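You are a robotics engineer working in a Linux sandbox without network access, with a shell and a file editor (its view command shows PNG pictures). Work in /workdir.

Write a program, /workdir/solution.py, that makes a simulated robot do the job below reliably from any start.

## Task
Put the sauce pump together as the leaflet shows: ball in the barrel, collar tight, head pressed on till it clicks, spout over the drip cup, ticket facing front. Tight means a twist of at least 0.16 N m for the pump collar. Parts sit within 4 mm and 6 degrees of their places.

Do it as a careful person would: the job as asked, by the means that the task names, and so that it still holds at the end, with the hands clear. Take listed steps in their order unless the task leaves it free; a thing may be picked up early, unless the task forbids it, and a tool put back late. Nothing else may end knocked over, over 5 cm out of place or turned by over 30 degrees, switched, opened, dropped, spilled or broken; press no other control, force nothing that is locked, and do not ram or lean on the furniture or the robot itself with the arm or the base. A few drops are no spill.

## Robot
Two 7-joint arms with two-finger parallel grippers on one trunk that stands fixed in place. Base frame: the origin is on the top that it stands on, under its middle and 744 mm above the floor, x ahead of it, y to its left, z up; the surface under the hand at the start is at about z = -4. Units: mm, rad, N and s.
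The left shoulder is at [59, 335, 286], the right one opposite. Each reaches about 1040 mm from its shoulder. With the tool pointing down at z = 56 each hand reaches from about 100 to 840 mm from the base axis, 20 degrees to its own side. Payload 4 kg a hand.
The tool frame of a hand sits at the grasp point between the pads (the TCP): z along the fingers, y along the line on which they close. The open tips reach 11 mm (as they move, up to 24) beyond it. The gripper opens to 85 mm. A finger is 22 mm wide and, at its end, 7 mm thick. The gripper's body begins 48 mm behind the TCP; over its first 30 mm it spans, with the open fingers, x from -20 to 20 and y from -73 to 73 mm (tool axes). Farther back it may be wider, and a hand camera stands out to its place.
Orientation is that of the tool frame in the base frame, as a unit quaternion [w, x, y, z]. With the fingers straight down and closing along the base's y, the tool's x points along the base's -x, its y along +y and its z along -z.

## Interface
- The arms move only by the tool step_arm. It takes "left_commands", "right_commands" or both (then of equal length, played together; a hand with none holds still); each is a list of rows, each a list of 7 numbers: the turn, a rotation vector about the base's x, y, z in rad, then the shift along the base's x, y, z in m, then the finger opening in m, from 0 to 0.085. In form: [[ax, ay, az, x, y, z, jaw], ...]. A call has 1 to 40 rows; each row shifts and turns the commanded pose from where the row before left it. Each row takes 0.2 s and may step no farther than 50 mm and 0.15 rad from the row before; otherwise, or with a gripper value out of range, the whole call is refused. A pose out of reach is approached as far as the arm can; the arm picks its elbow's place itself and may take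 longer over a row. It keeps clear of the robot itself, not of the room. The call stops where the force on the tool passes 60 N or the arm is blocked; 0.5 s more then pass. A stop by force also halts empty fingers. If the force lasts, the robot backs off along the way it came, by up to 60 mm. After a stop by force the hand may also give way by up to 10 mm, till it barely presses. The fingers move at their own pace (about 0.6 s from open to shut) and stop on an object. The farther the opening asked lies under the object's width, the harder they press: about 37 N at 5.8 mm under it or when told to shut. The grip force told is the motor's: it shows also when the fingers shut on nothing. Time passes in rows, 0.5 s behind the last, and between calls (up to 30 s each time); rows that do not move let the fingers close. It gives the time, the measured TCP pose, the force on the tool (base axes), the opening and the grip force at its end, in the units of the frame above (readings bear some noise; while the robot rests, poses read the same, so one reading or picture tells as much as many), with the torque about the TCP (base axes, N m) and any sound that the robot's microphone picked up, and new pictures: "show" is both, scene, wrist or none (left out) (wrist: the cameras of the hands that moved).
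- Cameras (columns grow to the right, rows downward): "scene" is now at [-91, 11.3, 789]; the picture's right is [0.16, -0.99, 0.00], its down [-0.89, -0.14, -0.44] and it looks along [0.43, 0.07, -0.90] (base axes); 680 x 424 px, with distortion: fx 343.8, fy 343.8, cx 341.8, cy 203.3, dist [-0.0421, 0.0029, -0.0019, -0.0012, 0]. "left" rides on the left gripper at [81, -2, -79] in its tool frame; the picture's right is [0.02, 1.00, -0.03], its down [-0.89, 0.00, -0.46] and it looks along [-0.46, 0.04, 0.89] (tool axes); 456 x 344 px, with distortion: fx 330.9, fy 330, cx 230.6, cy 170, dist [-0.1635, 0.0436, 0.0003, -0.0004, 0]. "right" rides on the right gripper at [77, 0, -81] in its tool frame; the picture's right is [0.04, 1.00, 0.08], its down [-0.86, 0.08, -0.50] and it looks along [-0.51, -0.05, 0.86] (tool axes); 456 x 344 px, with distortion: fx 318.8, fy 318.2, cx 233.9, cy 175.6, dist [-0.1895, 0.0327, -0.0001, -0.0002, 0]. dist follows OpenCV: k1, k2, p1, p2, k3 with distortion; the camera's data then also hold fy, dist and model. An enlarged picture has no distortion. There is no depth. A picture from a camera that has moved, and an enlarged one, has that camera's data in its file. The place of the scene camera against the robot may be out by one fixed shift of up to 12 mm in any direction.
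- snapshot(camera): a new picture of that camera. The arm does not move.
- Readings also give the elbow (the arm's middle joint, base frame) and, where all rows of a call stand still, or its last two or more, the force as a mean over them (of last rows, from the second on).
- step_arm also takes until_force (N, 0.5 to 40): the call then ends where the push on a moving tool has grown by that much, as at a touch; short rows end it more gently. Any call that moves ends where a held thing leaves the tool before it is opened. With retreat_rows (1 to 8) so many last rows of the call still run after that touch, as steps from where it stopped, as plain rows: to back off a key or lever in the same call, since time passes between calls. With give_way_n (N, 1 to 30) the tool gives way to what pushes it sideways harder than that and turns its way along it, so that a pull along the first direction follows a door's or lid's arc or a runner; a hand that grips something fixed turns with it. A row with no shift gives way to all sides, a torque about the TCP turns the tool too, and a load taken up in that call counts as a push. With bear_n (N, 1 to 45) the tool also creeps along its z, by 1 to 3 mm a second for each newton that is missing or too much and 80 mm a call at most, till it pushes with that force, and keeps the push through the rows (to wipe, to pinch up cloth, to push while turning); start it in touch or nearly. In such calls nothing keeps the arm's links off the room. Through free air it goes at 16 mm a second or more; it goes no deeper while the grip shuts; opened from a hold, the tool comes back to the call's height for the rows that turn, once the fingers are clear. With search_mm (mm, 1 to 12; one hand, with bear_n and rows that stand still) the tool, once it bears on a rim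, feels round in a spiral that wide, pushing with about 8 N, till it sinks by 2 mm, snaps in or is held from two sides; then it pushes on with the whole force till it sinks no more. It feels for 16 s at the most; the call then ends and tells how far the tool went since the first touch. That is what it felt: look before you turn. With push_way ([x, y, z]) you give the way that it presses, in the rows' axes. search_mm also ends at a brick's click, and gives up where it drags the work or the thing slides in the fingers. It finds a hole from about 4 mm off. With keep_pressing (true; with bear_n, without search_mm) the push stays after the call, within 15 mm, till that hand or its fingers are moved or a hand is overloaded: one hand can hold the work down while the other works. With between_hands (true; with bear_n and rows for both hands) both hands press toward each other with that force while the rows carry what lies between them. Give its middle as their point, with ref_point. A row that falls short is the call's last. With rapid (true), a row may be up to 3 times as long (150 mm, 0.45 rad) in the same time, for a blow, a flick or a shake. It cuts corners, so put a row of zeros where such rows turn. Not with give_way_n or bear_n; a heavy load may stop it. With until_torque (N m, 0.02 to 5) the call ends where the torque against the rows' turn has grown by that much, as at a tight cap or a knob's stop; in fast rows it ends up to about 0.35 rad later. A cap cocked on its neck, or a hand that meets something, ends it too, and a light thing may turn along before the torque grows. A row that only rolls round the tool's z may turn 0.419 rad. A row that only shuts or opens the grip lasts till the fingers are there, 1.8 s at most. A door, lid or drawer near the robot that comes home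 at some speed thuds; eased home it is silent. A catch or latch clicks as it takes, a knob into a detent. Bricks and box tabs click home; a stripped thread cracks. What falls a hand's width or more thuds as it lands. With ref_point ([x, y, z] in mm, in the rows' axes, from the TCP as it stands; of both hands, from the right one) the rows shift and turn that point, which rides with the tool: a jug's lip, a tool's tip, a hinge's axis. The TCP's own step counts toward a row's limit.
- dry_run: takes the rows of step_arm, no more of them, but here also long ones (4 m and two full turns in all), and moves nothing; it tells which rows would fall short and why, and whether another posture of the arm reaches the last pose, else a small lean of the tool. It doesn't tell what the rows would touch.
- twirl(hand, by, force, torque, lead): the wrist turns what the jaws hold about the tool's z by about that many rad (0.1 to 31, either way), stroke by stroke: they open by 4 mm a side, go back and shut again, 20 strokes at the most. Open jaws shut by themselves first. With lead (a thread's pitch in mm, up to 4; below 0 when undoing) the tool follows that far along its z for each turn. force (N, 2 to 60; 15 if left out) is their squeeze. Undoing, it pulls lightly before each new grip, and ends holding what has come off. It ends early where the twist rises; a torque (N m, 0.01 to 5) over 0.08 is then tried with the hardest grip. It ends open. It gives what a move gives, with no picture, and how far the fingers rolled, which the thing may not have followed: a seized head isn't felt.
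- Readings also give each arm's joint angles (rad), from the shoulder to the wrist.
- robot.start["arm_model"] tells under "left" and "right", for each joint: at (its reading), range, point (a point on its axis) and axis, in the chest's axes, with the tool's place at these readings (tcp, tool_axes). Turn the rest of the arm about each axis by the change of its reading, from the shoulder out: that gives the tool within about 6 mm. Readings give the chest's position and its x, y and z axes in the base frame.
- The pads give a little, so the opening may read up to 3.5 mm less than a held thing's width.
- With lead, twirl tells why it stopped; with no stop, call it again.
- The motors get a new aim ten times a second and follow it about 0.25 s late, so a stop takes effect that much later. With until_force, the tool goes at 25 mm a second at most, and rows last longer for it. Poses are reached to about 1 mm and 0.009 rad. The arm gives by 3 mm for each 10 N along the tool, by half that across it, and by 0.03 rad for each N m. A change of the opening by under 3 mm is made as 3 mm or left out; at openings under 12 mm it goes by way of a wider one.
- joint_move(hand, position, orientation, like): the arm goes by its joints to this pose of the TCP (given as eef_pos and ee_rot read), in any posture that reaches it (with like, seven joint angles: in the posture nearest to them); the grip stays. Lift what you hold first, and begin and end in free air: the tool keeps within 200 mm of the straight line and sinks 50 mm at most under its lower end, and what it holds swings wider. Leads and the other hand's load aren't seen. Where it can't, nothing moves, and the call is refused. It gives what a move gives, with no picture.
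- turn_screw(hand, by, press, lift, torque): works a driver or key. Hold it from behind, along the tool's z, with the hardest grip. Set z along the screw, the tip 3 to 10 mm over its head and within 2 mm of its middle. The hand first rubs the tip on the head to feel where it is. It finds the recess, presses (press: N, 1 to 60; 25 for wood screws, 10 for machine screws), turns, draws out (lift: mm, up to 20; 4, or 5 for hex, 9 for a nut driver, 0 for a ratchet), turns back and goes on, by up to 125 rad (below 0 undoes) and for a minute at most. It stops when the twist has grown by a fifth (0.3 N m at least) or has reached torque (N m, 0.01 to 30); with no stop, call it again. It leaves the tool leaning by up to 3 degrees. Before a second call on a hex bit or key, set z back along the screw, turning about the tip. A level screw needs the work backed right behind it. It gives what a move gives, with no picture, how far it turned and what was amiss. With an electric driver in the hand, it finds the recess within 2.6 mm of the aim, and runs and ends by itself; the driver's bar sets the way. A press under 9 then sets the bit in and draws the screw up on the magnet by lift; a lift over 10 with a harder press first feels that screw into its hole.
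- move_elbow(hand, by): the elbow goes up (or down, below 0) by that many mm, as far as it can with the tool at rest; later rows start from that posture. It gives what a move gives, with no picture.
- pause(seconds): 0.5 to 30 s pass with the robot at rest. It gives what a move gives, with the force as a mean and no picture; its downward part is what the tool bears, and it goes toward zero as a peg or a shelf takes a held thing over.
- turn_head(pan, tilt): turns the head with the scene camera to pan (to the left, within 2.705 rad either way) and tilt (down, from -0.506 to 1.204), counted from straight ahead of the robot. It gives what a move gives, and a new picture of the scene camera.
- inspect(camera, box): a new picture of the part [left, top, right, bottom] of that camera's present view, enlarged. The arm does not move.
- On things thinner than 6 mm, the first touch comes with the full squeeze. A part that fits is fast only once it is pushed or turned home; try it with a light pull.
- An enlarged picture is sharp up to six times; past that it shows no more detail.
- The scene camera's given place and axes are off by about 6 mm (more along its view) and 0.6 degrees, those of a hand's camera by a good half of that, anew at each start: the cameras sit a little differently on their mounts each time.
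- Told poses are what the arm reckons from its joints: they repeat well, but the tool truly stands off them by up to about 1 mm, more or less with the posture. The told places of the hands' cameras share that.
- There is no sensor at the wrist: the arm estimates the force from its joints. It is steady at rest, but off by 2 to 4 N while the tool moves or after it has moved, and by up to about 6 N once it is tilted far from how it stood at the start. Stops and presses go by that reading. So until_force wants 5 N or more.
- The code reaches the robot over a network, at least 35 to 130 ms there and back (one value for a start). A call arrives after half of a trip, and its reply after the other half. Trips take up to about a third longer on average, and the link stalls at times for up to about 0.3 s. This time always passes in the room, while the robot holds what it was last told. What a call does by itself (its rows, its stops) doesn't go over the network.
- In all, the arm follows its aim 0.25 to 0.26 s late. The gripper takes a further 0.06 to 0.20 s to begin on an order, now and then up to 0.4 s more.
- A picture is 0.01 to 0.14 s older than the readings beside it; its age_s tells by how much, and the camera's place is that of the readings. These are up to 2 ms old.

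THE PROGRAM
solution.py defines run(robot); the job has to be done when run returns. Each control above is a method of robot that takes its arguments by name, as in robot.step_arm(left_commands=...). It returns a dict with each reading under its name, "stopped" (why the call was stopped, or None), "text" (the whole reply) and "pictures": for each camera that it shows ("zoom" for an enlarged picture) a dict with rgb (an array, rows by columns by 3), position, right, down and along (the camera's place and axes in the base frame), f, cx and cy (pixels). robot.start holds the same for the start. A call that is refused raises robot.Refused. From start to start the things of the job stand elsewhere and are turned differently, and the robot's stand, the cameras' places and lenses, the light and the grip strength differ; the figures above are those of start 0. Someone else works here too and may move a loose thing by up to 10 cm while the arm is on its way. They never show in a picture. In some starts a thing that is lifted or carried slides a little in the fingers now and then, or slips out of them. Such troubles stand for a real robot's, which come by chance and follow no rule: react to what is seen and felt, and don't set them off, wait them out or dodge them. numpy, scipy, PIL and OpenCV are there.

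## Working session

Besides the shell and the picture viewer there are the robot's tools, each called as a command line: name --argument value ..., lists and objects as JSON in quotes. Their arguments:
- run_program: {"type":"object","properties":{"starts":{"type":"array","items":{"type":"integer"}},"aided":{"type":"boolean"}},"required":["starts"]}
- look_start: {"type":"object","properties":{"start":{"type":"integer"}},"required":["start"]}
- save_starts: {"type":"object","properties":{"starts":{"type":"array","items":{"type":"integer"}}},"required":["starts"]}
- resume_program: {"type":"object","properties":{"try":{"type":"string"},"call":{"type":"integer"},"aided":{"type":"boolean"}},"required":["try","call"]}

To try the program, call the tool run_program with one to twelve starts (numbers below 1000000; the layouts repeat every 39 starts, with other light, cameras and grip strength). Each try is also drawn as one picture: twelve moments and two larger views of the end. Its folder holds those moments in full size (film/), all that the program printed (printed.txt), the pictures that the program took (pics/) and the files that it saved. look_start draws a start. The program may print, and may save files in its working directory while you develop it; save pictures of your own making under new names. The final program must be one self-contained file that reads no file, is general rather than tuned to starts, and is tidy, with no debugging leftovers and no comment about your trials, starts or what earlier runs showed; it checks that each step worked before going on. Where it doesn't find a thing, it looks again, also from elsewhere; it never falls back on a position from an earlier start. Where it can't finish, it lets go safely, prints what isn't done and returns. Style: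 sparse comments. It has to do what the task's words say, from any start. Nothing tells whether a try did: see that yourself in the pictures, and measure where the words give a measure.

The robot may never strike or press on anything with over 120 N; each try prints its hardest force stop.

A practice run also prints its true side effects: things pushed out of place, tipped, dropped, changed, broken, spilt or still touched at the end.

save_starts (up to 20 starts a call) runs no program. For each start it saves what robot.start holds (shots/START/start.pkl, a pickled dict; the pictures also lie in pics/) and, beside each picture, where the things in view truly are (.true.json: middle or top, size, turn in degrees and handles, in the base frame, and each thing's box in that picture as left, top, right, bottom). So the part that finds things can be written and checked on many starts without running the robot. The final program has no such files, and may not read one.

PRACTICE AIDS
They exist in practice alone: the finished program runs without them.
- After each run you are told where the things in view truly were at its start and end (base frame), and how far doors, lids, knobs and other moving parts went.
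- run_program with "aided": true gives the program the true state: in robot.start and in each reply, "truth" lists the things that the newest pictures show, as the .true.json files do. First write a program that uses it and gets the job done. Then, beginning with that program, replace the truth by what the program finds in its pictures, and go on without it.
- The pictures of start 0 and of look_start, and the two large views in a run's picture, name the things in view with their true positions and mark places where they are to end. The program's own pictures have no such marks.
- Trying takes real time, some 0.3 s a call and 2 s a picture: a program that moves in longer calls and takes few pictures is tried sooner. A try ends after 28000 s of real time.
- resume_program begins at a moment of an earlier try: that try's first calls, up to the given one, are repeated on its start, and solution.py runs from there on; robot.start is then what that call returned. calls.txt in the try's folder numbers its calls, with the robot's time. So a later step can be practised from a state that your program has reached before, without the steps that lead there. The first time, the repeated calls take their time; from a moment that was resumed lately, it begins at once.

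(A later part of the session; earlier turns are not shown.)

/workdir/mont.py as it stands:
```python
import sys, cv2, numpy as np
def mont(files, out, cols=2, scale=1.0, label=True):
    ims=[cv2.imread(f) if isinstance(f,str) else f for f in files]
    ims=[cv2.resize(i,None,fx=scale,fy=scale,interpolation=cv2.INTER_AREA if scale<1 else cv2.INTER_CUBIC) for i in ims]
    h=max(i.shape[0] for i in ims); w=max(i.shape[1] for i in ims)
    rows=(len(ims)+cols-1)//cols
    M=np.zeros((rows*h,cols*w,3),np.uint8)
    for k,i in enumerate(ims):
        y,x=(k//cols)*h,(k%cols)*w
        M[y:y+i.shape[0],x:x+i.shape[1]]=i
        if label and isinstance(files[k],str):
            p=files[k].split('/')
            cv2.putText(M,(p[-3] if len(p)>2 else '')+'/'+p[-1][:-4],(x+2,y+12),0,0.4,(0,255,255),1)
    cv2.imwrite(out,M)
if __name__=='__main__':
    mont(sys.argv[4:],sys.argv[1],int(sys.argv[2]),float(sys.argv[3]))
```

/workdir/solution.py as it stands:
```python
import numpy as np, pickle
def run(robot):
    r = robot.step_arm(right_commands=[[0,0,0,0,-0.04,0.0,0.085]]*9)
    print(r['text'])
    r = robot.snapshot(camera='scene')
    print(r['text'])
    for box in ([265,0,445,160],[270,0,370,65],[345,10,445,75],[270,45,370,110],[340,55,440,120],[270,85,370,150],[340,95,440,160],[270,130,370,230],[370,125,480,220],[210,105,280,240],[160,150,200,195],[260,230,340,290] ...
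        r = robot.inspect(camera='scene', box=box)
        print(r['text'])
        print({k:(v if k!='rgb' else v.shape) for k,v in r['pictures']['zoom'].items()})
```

View /workdir/v/a.png

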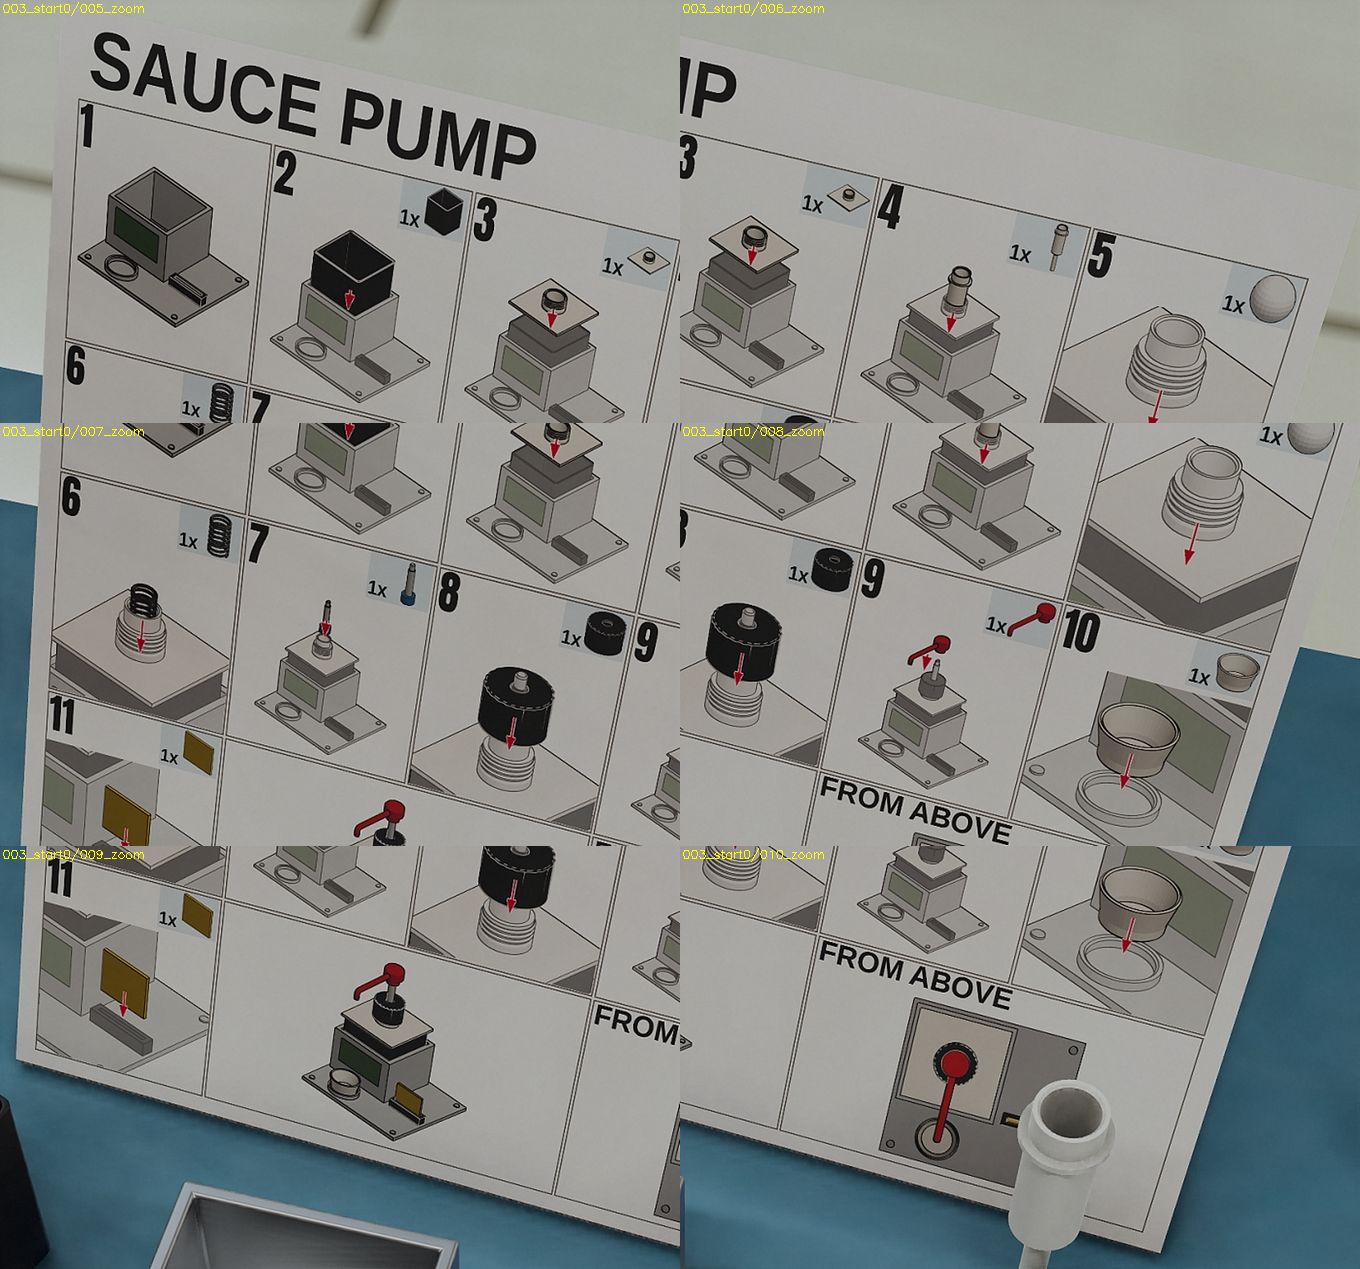

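View /workdir/v/b.png

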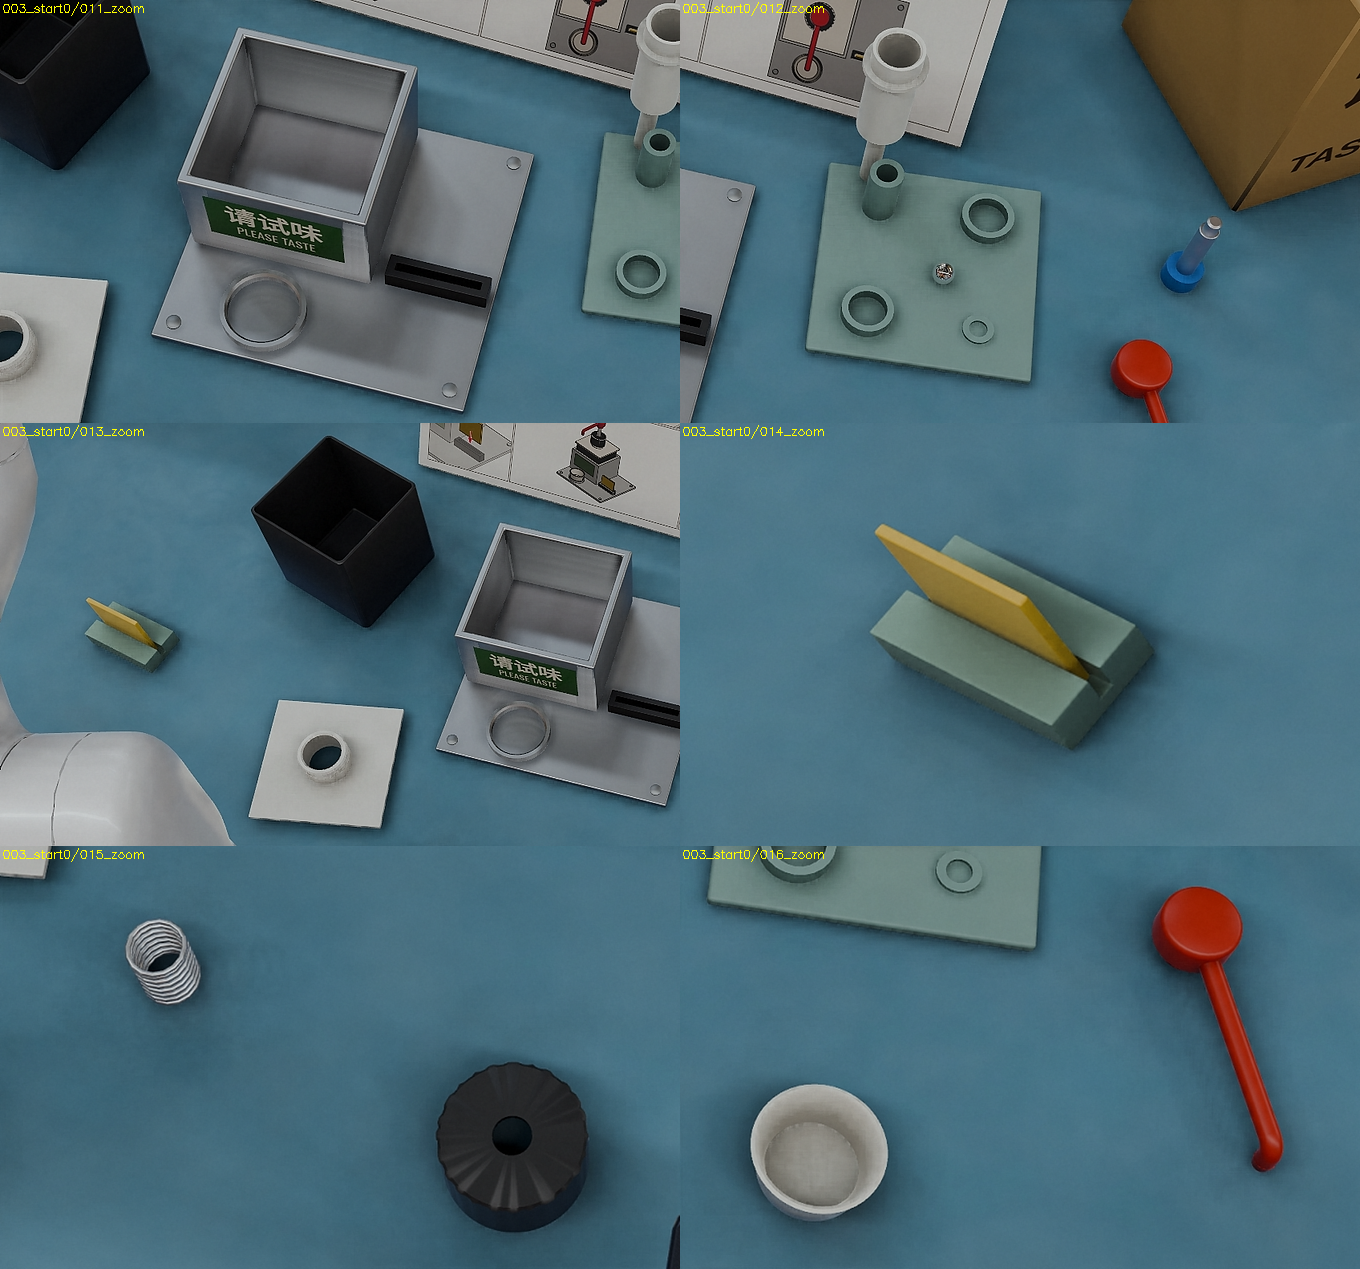

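```bash
cd /workdir; python3 mont.py v/a.png 3 0.9 shots/{2,3,4,5,6,7,8,9,10}/pics/000_scene.png;  python3 mont.py v/b.png 3 0.9 shots/{11,12,13,14,15,16,17,18,19}/pics/000_scene.png
cat > truth.py <<'EOF'
import json,glob,pickle,sys,os
import numpy as np
def load(s):
    T={}
    for f in glob.glob(f'shots/{s}/pics/*.true.json'):
        for t in json.load(open(f))['things']:
            T[(t['name'],tuple(t['centre']))]=t
    return list(T.values())
if __name__=='__main__':
    S=sorted(int(x) for x in os.listdir('shots'))
    D={}
    for s in S:
        for t in load(s): D.setdefault(t['name'],[]).append((s,t))
    for n,l in D.items():
        print(n,len(l))
        c=np.array([t['centre'] for s,t in l]); z=np.array([t['size'] for s,t in l])
        print('  c',c.min(0),c.max(0),'size',z.min(0),z.max(0),'tilt',max(t['tilt'] for s,t in l), set(k for s,t in l for k in t)-{'name','centre','size','yaw','tilt','foot_top_z','box'})
        if len(l)>10: print('  ',' '.join(f"{s}:({t['centre'][0]:.0f},{t['centre'][1]:.0f},{t['yaw']:.0f})" for s,t in l))
EOF
python3 truth.py
```

```text
square sauce pot 20
  c [305.   3.  39.] [669. 541.  49.] size [96. 96. 97.] [104. 104. 105.] tilt 0 set()
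   0:(421,352,-25) 1:(314,216,136) 2:(347,99,-106) 3:(406,344,117) 4:(377,3,30) 5:(415,289,-160) 6:(669,129,-102) 7:(370,361,159) 8:(403,215,10) 9:(366,277,-2) 10:(433,541,113) 11:(431,174,67) 12:(507,253,27) 13:(374,257,-78) 14:(471,461,2) 15:(413,356,166) 16:(305,122,-56) 17:(325,196,13) 18:(335,325,-37) 19:(356,499,-153)
sauce pot lid 19
  c [ -11. -113.    4.] [512. 497.  14.] size [103. 103.  28.] [112. 112.  30.] tilt 0 set()
   0:(225,323,-176) 1:(114,125,12) 2:(131,195,149) 3:(218,387,-13) 4:(99,-113,-93) 5:(104,170,-126) 6:(389,341,119) 8:(219,4,-80) 9:(142,156,-61) 10:(278,335,5) 11:(168,182,152) 12:(231,349,-34) 13:(512,370,-36) 14:(327,324,-172) 15:(352,169,92) 16:(-11,137,69) 17:(163,176,-9) 18:(389,497,19) 19:(205,279,-61)
pump barrel 20
  c [ 289. -392.   58.] [481. -41.  69.] size [ 36.  36. 124.] [ 39.  39. 134.] tilt 0 set()
   0:(436,-41,-121) 1:(425,-206,-109) 2:(427,-222,-99) 3:(325,-117,-163) 4:(405,-392,-157) 5:(460,-193,145) 6:(289,-74,73) 7:(400,-43,22) 8:(481,-325,162) 9:(419,-107,-118) 10:(439,-48,-68) 11:(473,-285,-130) 12:(435,-119,161) 13:(407,-122,-69) 14:(411,-74,-145) 15:(375,-229,44) 16:(376,-289,-131) 17:(415,-187,73) 18:(414,-76,16) 19:(426,-112,159)
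valve ball 16
  c [ 191. -420.    3.] [415. -40.  10.] size [13. 13. 13.] [14. 14. 14.] tilt 0 set()
   0:(370,-92,73) 4:(344,-379,178) 5:(380,-206,132) 6:(191,-40,-84) 7:(305,-82,134) 8:(415,-420,95) 9:(341,-199,-19) 10:(359,-85,8) 11:(344,-314,57) 12:(356,-189,92) 13:(341,-158,148) 14:(368,-147,-68) 15:(300,-269,173) 17:(355,-253,-108) 18:(306,-155,-148) 19:(347,-133,66)
pump spring 20
  c [  92. -474.    7.] [495. 214.  19.] size [21. 21. 33.] [23. 23. 36.] tilt 0 set()
   0:(150,214,-60) 1:(180,-37,175) 2:(115,-72,66) 3:(93,121,-62) 4:(490,-194,150) 5:(485,-88,-113) 6:(374,200,-114) 7:(424,-230,60) 8:(297,-474,52) 9:(381,-108,167) 10:(152,9,-106) 11:(164,-114,55) 12:(359,4,124) 13:(145,173,-131) 14:(495,11,70) 15:(361,-158,-128) 16:(92,-159,142) 17:(347,81,-4) 18:(104,149,132) 19:(355,-18,153)
pump plunger 19
  c [  56. -535.    1.] [556. 125.  37.] size [22. 22. 65.] [24. 24. 70.] tilt 97 set()
   0:(396,-234,-157) 1:(474,-156,34) 2:(411,-380,-164) 3:(239,-13,165) 4:(291,-535,-174) 5:(307,-70,146) 6:(340,-112,-41) 7:(270,120,-41) 9:(174,16,167) 10:(319,125,-132) 11:(373,-154,-28) 12:(56,-148,-164) 13:(384,54,37) 14:(460,-214,-127) 15:(295,-317,-79) 16:(286,-133,57) 17:(556,-283,36) 18:(331,20,75) 19:(401,-21,-53)
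drip cup 20
  c [ 105. -466.    3.] [271. -11.  12.] size [50. 49. 25.] [54. 53. 27.] tilt 0 set()
   0:(205,-68,-104) 1:(168,-321,-82) 2:(176,-322,105) 3:(145,-30,118) 4:(236,-466,-99) 5:(220,-20,-86) 6:(113,-117,-117) 7:(183,-154,-87) 8:(190,-318,-48) 9:(222,-214,-99) 10:(153,-135,-72) 11:(247,-281,-43) 12:(271,-198,-98) 13:(225,-180,-85) 14:(196,-164,130) 15:(169,-283,95) 16:(156,-274,-99) 17:(178,-195,-78) 18:(105,-11,98) 19:(243,-65,-54)
oyster sauce ticket 18
  c [185. 160.  17.] [670. 524.  27.] size [51.  4. 42.] [55.  4. 46.] tilt 0 set()
   0:(314,524,71) 1:(304,388,96) 2:(368,256,142) 3:(335,524,113) 4:(384,211,80) 5:(357,409,111) 6:(670,355,88) 7:(338,517,63) 8:(224,160,136) 9:(319,478,87) 11:(318,216,94) 12:(381,429,66) 13:(215,346,59) 14:(209,407,87) 15:(220,306,89) 16:(243,287,48) 17:(267,358,31) 19:(185,445,91)
pump collar 20
  c [  91. -375.    6.] [358. 178.  15.] size [49. 49. 30.] [53. 53. 32.] tilt 0 set()
   0:(106,84,-159) 1:(132,-93,0) 2:(91,-220,-105) 3:(92,-126,-119) 4:(204,-321,-103) 5:(104,-197,-83) 6:(143,40,-94) 7:(126,7,-102) 8:(326,-371,15) 9:(174,-143,-96) 10:(358,178,61) 11:(120,-202,-109) 12:(144,-70,-92) 13:(112,-81,-171) 14:(169,29,36) 15:(162,-102,-56) 16:(154,-375,-6) 17:(192,-109,-61) 18:(199,-150,-72) 19:(144,-192,13)
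pump head 20
  c [  82. -572.    4.] [ 457. -221.   13.] size [ 31. 111.  26.] [ 34. 119.  28.] tilt 0 set()
   0:(284,-221,-71) 1:(356,-362,-65) 2:(269,-406,-83) 3:(82,-233,-77) 4:(422,-572,-24) 5:(243,-384,62) 6:(218,-224,-167) 7:(234,-227,-89) 8:(457,-499,-122) 9:(340,-325,-73) 10:(363,-236,-77) 11:(397,-466,-8) 12:(297,-280,-80) 13:(257,-263,-79) 14:(293,-290,-95) 15:(328,-425,-73) 16:(251,-462,-79) 17:(363,-377,-81) 18:(375,-233,-121) 19:(209,-293,111)
tasting cups carton 28
  c [ 291. -583.   84.] [858. 628. 107.] size [223. 139. 185.] [260. 162. 216.] tilt 0 set()
   0:(714,575,-100) 1:(624,-438,-95) 1:(574,461,-91) 2:(549,-517,-76) 3:(569,585,-128) 3:(538,-338,-102) 4:(693,-583,-94) 5:(672,-385,-89) 6:(291,-434,-119) 6:(858,279,-154) 7:(607,-302,-105) 8:(647,-573,-29) 9:(628,-346,-91) 10:(577,628,-71) 11:(582,-530,-138) 12:(621,-409,-92) 12:(653,519,-101) 13:(561,-398,-74) 13:(698,478,-86) 14:(622,-347,-55) 14:(622,588,-62) 15:(561,-451,-61) 16:(499,-541,-119) 17:(606,-468,-96) 17:(630,438,-89) 18:(510,622,-69) 18:(636,-294,-87) 19:(586,-330,-89)
ticket rest 12
  c [209. 211.  -2.] [670. 524.   7.] size [65. 37. 15.] [70. 40. 16.] tilt 0 set()
   0:(314,524,-109) 3:(335,524,-67) 4:(384,211,-100) 5:(357,409,-69) 6:(670,355,-92) 7:(338,517,-117) 11:(318,216,-86) 12:(381,429,-114) 13:(215,346,-121) 14:(209,407,-93) 15:(220,306,-91) 17:(267,358,-149)
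draining board 20
  c [ 250. -387.   12.] [456. -57.  21.] size [129. 129.  42.] [140. 140.  46.] tilt 0 set()
   0:(376,-82,-90) 1:(375,-206,-86) 2:(355,-243,-124) 3:(278,-121,-100) 4:(389,-387,-92) 5:(399,-202,-90) 6:(250,-57,-137) 7:(357,-75,-94) 8:(456,-373,-95) 9:(378,-152,-95) 10:(391,-62,-77) 11:(407,-314,-107) 12:(412,-145,-86) 13:(360,-147,-103) 14:(390,-103,-68) 15:(337,-237,-91) 16:(326,-342,-82) 17:(383,-244,-85) 18:(360,-111,-89) 19:(386,-129,-91)
leaflet 20
  c [ 502. -143.  115.] [649. 216. 139.] size [390. 179. 247.] [452. 207. 285.] tilt 0 set()
   0:(600,99,-100) 1:(524,98,-88) 2:(575,-99,-95) 3:(502,40,-91) 4:(627,-127,-88) 5:(627,24,-93) 6:(517,-143,-123) 7:(598,109,-95) 8:(649,-126,-80) 9:(584,34,-91) 10:(597,102,-86) 11:(589,-32,-96) 12:(635,-54,-92) 13:(622,17,-101) 14:(645,145,-84) 15:(539,56,-90) 16:(559,-14,-99) 17:(630,3,-91) 18:(559,94,-91) 19:(524,216,-91)
child shirts carton 1
  c [613. 958.  91.] [613. 958.  91.] size [264. 150. 192.] [264. 150. 192.] tilt 0 set()
```

View /workdir/v/a.png

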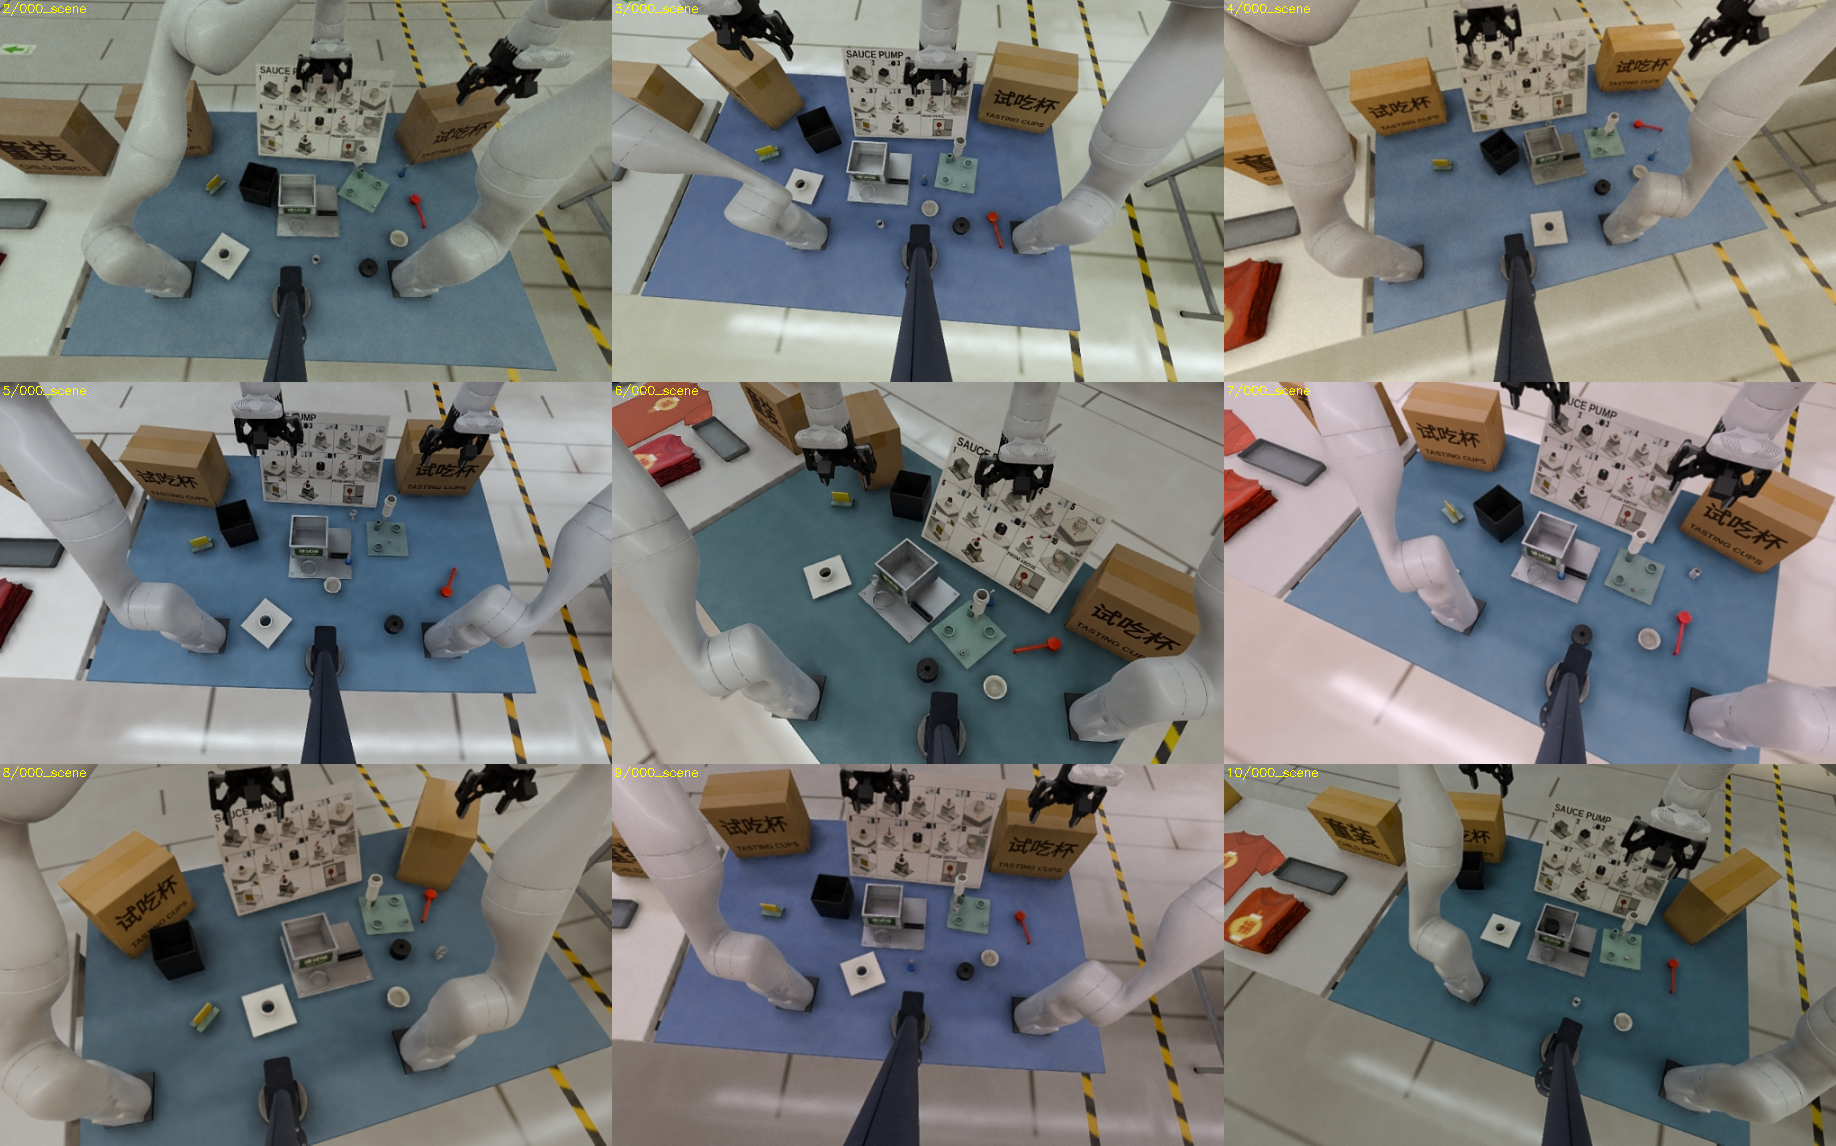

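View /workdir/v/b.png

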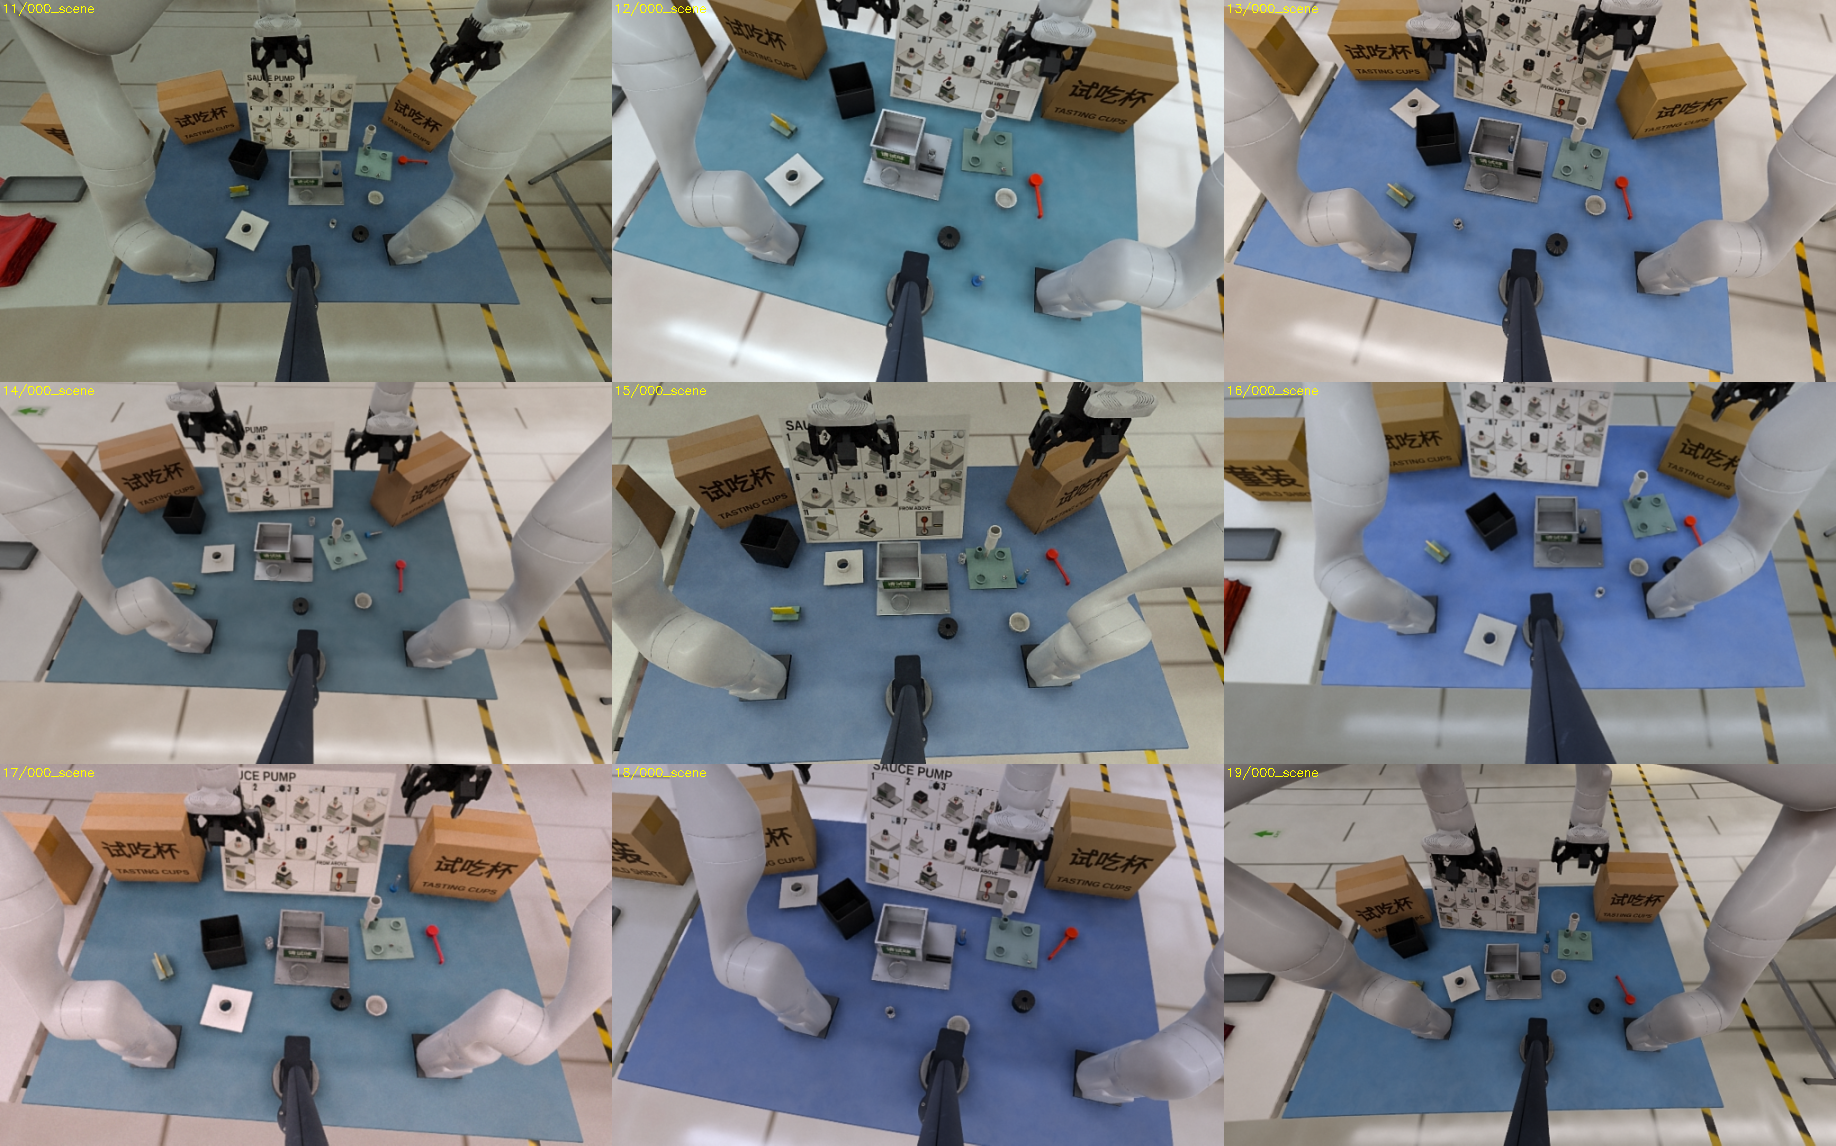

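```bash
cd /workdir; cat > probe_lib.py <<'EOF'
import numpy as np, pickle, time, os
from scipy.spatial.transform import Rotation as Rot
def quat2R(q): return Rot.from_quat([q[1],q[2],q[3],q[0]]).as_matrix()
def R2quat(R):
    q=Rot.from_matrix(R).as_quat(); return [float(q[3]),float(q[0]),float(q[1]),float(q[2])]
def rv(v): return Rot.from_rotvec(v).as_matrix()
DOWN=np.diag([-1.,1,-1])
def Rd(yaw,tilt=0,roll=0): return rv([0,0,np.radians(yaw)])@rv([0,-np.radians(tilt),0])@DOWN@rv([0,0,np.radians(roll)])
class P:
    def __init__(s,robot):
        s.r=robot; s.last=robot.start; s.jaw={h:min(85,robot.start[h+'_opening']) for h in('left','right')}; s.log=[]
    def call(s,name,tag='',**k):
        r=getattr(s.r,name)(**k)
        if 'left_eef_pos' in r: s.last=r
        s.log.append((name,tag,k,r,{a:b for a,b in s.last.items() if a not in('pictures','text')}))
        return r
    def pose(s,h): return np.array(s.last[h+'_eef_pos']),quat2R(s.last[h+'_ee_rot'])
    def rows(s,h,p,R=None,jaw=None,step=40,astep=0.14,hold=0):
        p0,R0=s.pose(h)
        if jaw is not None: s.jaw[h]=jaw
        d=np.array(p,float)-p0; w=Rot.from_matrix((R0 if R is None else R)@R0.T).as_rotvec()
        n=int(max(1,np.ceil(np.linalg.norm(d)/step),np.ceil(np.linalg.norm(w)/astep)))
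        return [[*map(float,w/n),*map(float,d/n/1000),s.jaw[h]/1000]]*n+[[0,0,0,0,0,0,s.jaw[h]/1000]]*hold
    def move(s,h,p,R=None,jaw=None,step=40,hold=0,**k):
        rows=s.rows(h,p,R,jaw,step,hold=hold)
        for i in range(0,len(rows),40):
            r=s.call('step_arm',**{h+'_commands':rows[i:i+40]},**k)
            if r['stopped']: print('STOP',r['stopped']); break
        return r
    def rel(s,h,d,jaw=None,n=1,w=(0,0,0),**k):
        if jaw is not None: s.jaw[h]=jaw
        return s.call('step_arm',**{h+'_commands':[[*[x/n for x in w],*[x/1000/n for x in d],s.jaw[h]/1000]]*n},**k)
    def show(s,h,tag=''):
        r=s.last; print(tag,'t',r['t'],r[h+'_eef_pos'],r[h+'_ee_rot'],'F',r[h+'_force'],'T',r[h+'_torque'],'open',r[h+'_opening'],r[h+'_grip_force'],r['stopped'],'|',' / '.join(l for l in r['text'].split('\n') if not l.startswith(('t:','left_','right_','chest','head pan','left joints','right joints'))))
    def save(s): pickle.dump(s.log,open('log.pkl','wb'))
EOF
cat probe_lib.py > solution.py; cat >> solution.py <<'EOF'
def run(robot):
    p=P(robot); t0=time.time()
    print(os.getcwd(), os.cpu_count(), [a for a in dir(robot) if not a.startswith('_')])
    h='right'
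    p.rel(h,[0,-200,0],n=5); p.show(h,'move')
    print(list(p.last.keys()))
    for d in ([0,0,0],[0,0,0],[0.3,0,0],[0.3,0,0],[0.3,0,0],[-0.3,0,0],[-0.3,0,0],[-0.3,0,0],[-1,0,0],[-1,0,0],[1,0,0],[1,0,0],[0,1,0],[0,1,0],[0,-1,0],[0,-1,0],[0,0,-30],[0,0,-1],[0,0,1],[0,0,30]):
        p.rel(h,d); p.show(h,str(d))
    print('real',time.time()-t0)
    r=p.call('dry_run',right_commands=[[0,0,0,-0.25,-0.15,-0.3,0.085]]); print(r)
    r=p.call('dry_run',right_commands=[[0,0,0,-0.30,0.2,-0.3,0.085]]); print(r)
    r=p.call('dry_run',right_commands=[[0,0,0,-0.05,0.0,-0.1,0.085],[0,0,3,0,0,0,0.085],[0,0,3,0,0,0,0.085]]); print(r)
    r=p.call('dry_run',right_commands=[[0,0,0,-0.05,0.0,-0.1,0.085]]); print(r)
    print('real',time.time()-t0)
    r=p.call('joint_move',hand='right',position=[350,-150,330],orientation=R2quat(Rd(90))); print(r['text'])
    print('real',time.time()-t0)
    for j in (60,40,20,10,0,85):
        r=p.rel(h,[0,0,0],jaw=j,show='wrist'); p.show(h,'jaw')
    print('real',time.time()-t0)
    r=p.call('inspect',camera='right',box=[0,0,456,344]); print(r['text'],{k:v for k,v in r['pictures']['zoom'].items() if k!='rgb'},r['pictures']['zoom']['rgb'].shape, list(r.keys()))
    r=p.call('inspect',camera='right',box=[100,100,200,200]); print(r['text'],{k:v for k,v in r['pictures']['zoom'].items() if k!='rgb'},r['pictures']['zoom']['rgb'].shape)
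    try:
        r=p.call('inspect',camera='right',box=[100,250,300,400]); print(r['text'],{k:v for k,v in r['pictures']['zoom'].items() if k!='rgb'},r['pictures']['zoom']['rgb'].shape)
    except robot.Refused as e: print('refused',e)
    r=p.call('inspect',camera='right',box=[60,330,400,344]); print(r['text'],{k:v for k,v in r['pictures']['zoom'].items() if k!='rgb'},r['pictures']['zoom']['rgb'].shape)
    print('real',time.time()-t0)
    r=p.call('turn_head',pan=0,tilt=1.2); print(r['text'],{k:v for k,v in r['pictures']['scene'].items() if k!='rgb'})
    r=p.call('turn_head',pan=0.6,tilt=0.9); print({k:v for k,v in r['pictures']['scene'].items() if k!='rgb'})
    print('real',time.time()-t0)
    p.move('left',[400,400,400],Rd(-90,65)); p.show('left')
    p.call('inspect',camera='left',box=[0,0,456,344])
    p.call('inspect',camera='left',box=[110,60,340,240])
    p.move('right',[350,-150,330],Rd(0)); p.show('right')
    p.call('inspect',camera='left',box=[110,60,340,240])
    p.move('left',[300,400,400],Rd(-130,60)); p.show('left')
    p.call('inspect',camera='left',box=[0,0,456,344])
    print('real',time.time()-t0)
    p.save()
EOF
```

```text
(no output)
```

run_program --starts '[0]'

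```text
start 0: the program ran to its end; ended at 51 s after 45 calls; force stops 0; side effects: none; picture: runs/004_start0/film.png
truly, at the start (base frame, mm): square sauce pot middle [421.0, 352.0, 45.0], turned -25.0 degrees; sauce pot lid middle [225.0, 323.0, 10.0], turned -176.0 degrees; pump barrel middle [436.0, -41.0, 64.0], turned -121.0 degrees; valve ball middle [370.0, -92.0, 8.0], turned 73.0 degrees; pump spring middle [150.0, 214.0, 13.0], turned -60.0 degrees; pump plunger middle [396.0, -234.0, 29.0], turned -157.0 degrees; drip cup middle [205.0, -68.0, 8.0], turned -104.0 degrees; oyster sauce ticket middle [314.0, 524.0, 23.0], turned 71.0 degrees; pump collar middle [106.0, 84.0, 11.0], turned -159.0 degrees; pump head middle [284.0, -221.0, 9.0], turned -71.0 degrees; tasting cups carton middle [714.0, 575.0, 92.0], turned -100.0 degrees; ticket rest middle [314.0, 524.0, 3.0], turned -109.0 degrees; draining board middle [376.0, -82.0, 17.0], turned -90.0 degrees; leaflet middle [600.0, 99.0, 132.0], turned -100.0 degrees; child shirts carton middle [613.0, 958.0, 91.0], turned -97.0 degrees
truly, at the end (base frame, mm): square sauce pot middle [421.0, 352.0, 45.0], turned -25.0 degrees; sauce pot lid middle [225.0, 323.0, 10.0], turned -176.0 degrees; pump barrel middle [436.0, -41.0, 64.0], turned -121.0 degrees; valve ball middle [370.0, -92.0, 8.0], turned 73.0 degrees; pump spring middle [150.0, 214.0, 13.0], turned -60.0 degrees; pump plunger middle [396.0, -234.0, 29.0], turned -157.0 degrees; drip cup middle [205.0, -68.0, 8.0], turned -104.0 degrees; oyster sauce ticket middle [314.0, 524.0, 23.0], turned 71.0 degrees; pump collar middle [106.0, 84.0, 11.0], turned -159.0 degrees; pump head middle [284.0, -221.0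, 9.0], turned -71.0 degrees; draining board middle [376.0, -82.0, 17.0], turned -90.0 degrees; tasting cups carton middle [571.0, -336.0, 92.0], turned -62.0 degrees; ticket rest middle [314.0, 524.0, 3.0], turned -109.0 degrees; leaflet middle [600.0, 99.0, 132.0], turned -100.0 degrees
es; it has an f, cx and cy of its own', 'pictures']
3.31 times; it has an f, cx and cy of its own {'position': array([ 349.9, -226. ,  410.5]), 'right': array([-0.9954, -0.0422, -0.0864]), 'down': array([-0.0799,  0.8632,  0.4985]), 'along': array([ 0.0535,  0.5031, -0.8626]), 'f': 1055.8, 'cx': 516.6, 'cy': 262.9, 'age_s': 0.135} (347, 456, 3)
refused 400 is not a number from 0 to 344
1.18 times; it has an f, cx and cy of its own {'position': array([ 349.9, -226. ,  410.5]), 'right': array([-0.9954, -0.0423, -0.0864]), 'down': array([-0.0799,  0.8632,  0.4985]), 'along': array([ 0.0536,  0.5031, -0.8626]), 'f': 375.8, 'cx': 233.8, 'cy': 86.8, 'age_s': 0.132} (347, 456, 3)
real 28.349565505981445
t: 37.8
left_eef_pos: [487.3, 583.7, 291.2]
left_ee_rot: [0.0, 0.0, 1.0, 0.0]
left_force: [-0.2, 0.0, 0.1]
left_torque: [0.03, -0.03, 0.04]
left_opening: 85.1
left_grip_force: 0.0
left_joint angles: [-0.183, 0.497, 0.595, 1.319, -0.274, 1.405, -2.375]
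left_elbow: [259.1, 374.0, 654.1]
right_eef_pos: [349.8, -150.0, 329.6]
right_ee_rot: [0.0, 0.708, -0.706, 0.002]
right_force: [-2.1, 0.8, -2.0]
right_torque: [-0.16, -0.31, 0.05]
right_opening: 85.1
right_grip_force: 0.1
right_joint angles: [-1.546, -0.632, -1.309, 1.677, -0.606, 1.634, -1.318]
right_elbow: [44.1, -77.2, 622.0]
chest position: [-0.3, -0.0, 285.9]
chest axes: [[1.0, 0.0, 0.0], [0.0, 1.0, 0.0], [0.0, 0.0, 1.0]]
head pan, tilt: [0.0, 1.201] {'position': array([-97.7,  -0. , 783.3]), 'right': array([-2.e-04, -1.e+00,  0.e+00]), 'down': array([-9.326e-01,  2.000e-04, -3.609e-01]), 'along': array([ 3.609e-01, -1.000e-04, -9.326e-01]), 'f': 343.8, 'cx': 341.8, 'cy': 203.3, 'fy': 343.8, 'dist': array([-0.0421,  0.0029, -0.0019, -0.0012,  0.    ]), 'model': 'radial', 'age_s': 0.125}
{'position': array([-88.5,  49.1, 806. ]), 'right': array([ 0.5661, -0.8243,  0.    ]), 'down': array([-0.6453, -0.4432, -0.6222]), 'along': array([ 0.5129,  0.3522, -0.7829]), 'f': 343.8, 'cx': 341.8, 'cy': 203.3, 'fy': 343.8, 'dist': array([-0.0421,  0.0029, -0.0019, -0.0012,  0.    ]), 'model': 'radial', 'age_s': 0.107}
real 31.368969678878784
 t 42.6 [399.9, 400.4, 401.0] [0.382, 0.597, 0.594, -0.379] F [0.1, -1.0, -0.8] T [0.13, -0.23, -0.19] open 85.1 0.1 None | 
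 t 45.7 [349.9, -150.1, 330.2] [0.0, 0.003, 1.0, 0.0] F [-0.5, 1.0, -1.2] T [-0.26, -0.12, 0.0] open 85.1 0.1 None | 
 t 50.7 [299.8, 399.2, 399.0] [0.218, 0.783, 0.374, -0.446] F [0.4, -1.7, 0.1] T [0.43, -0.15, 0.02] open 85.1 0.1 None | 
real 41.707433462142944
```

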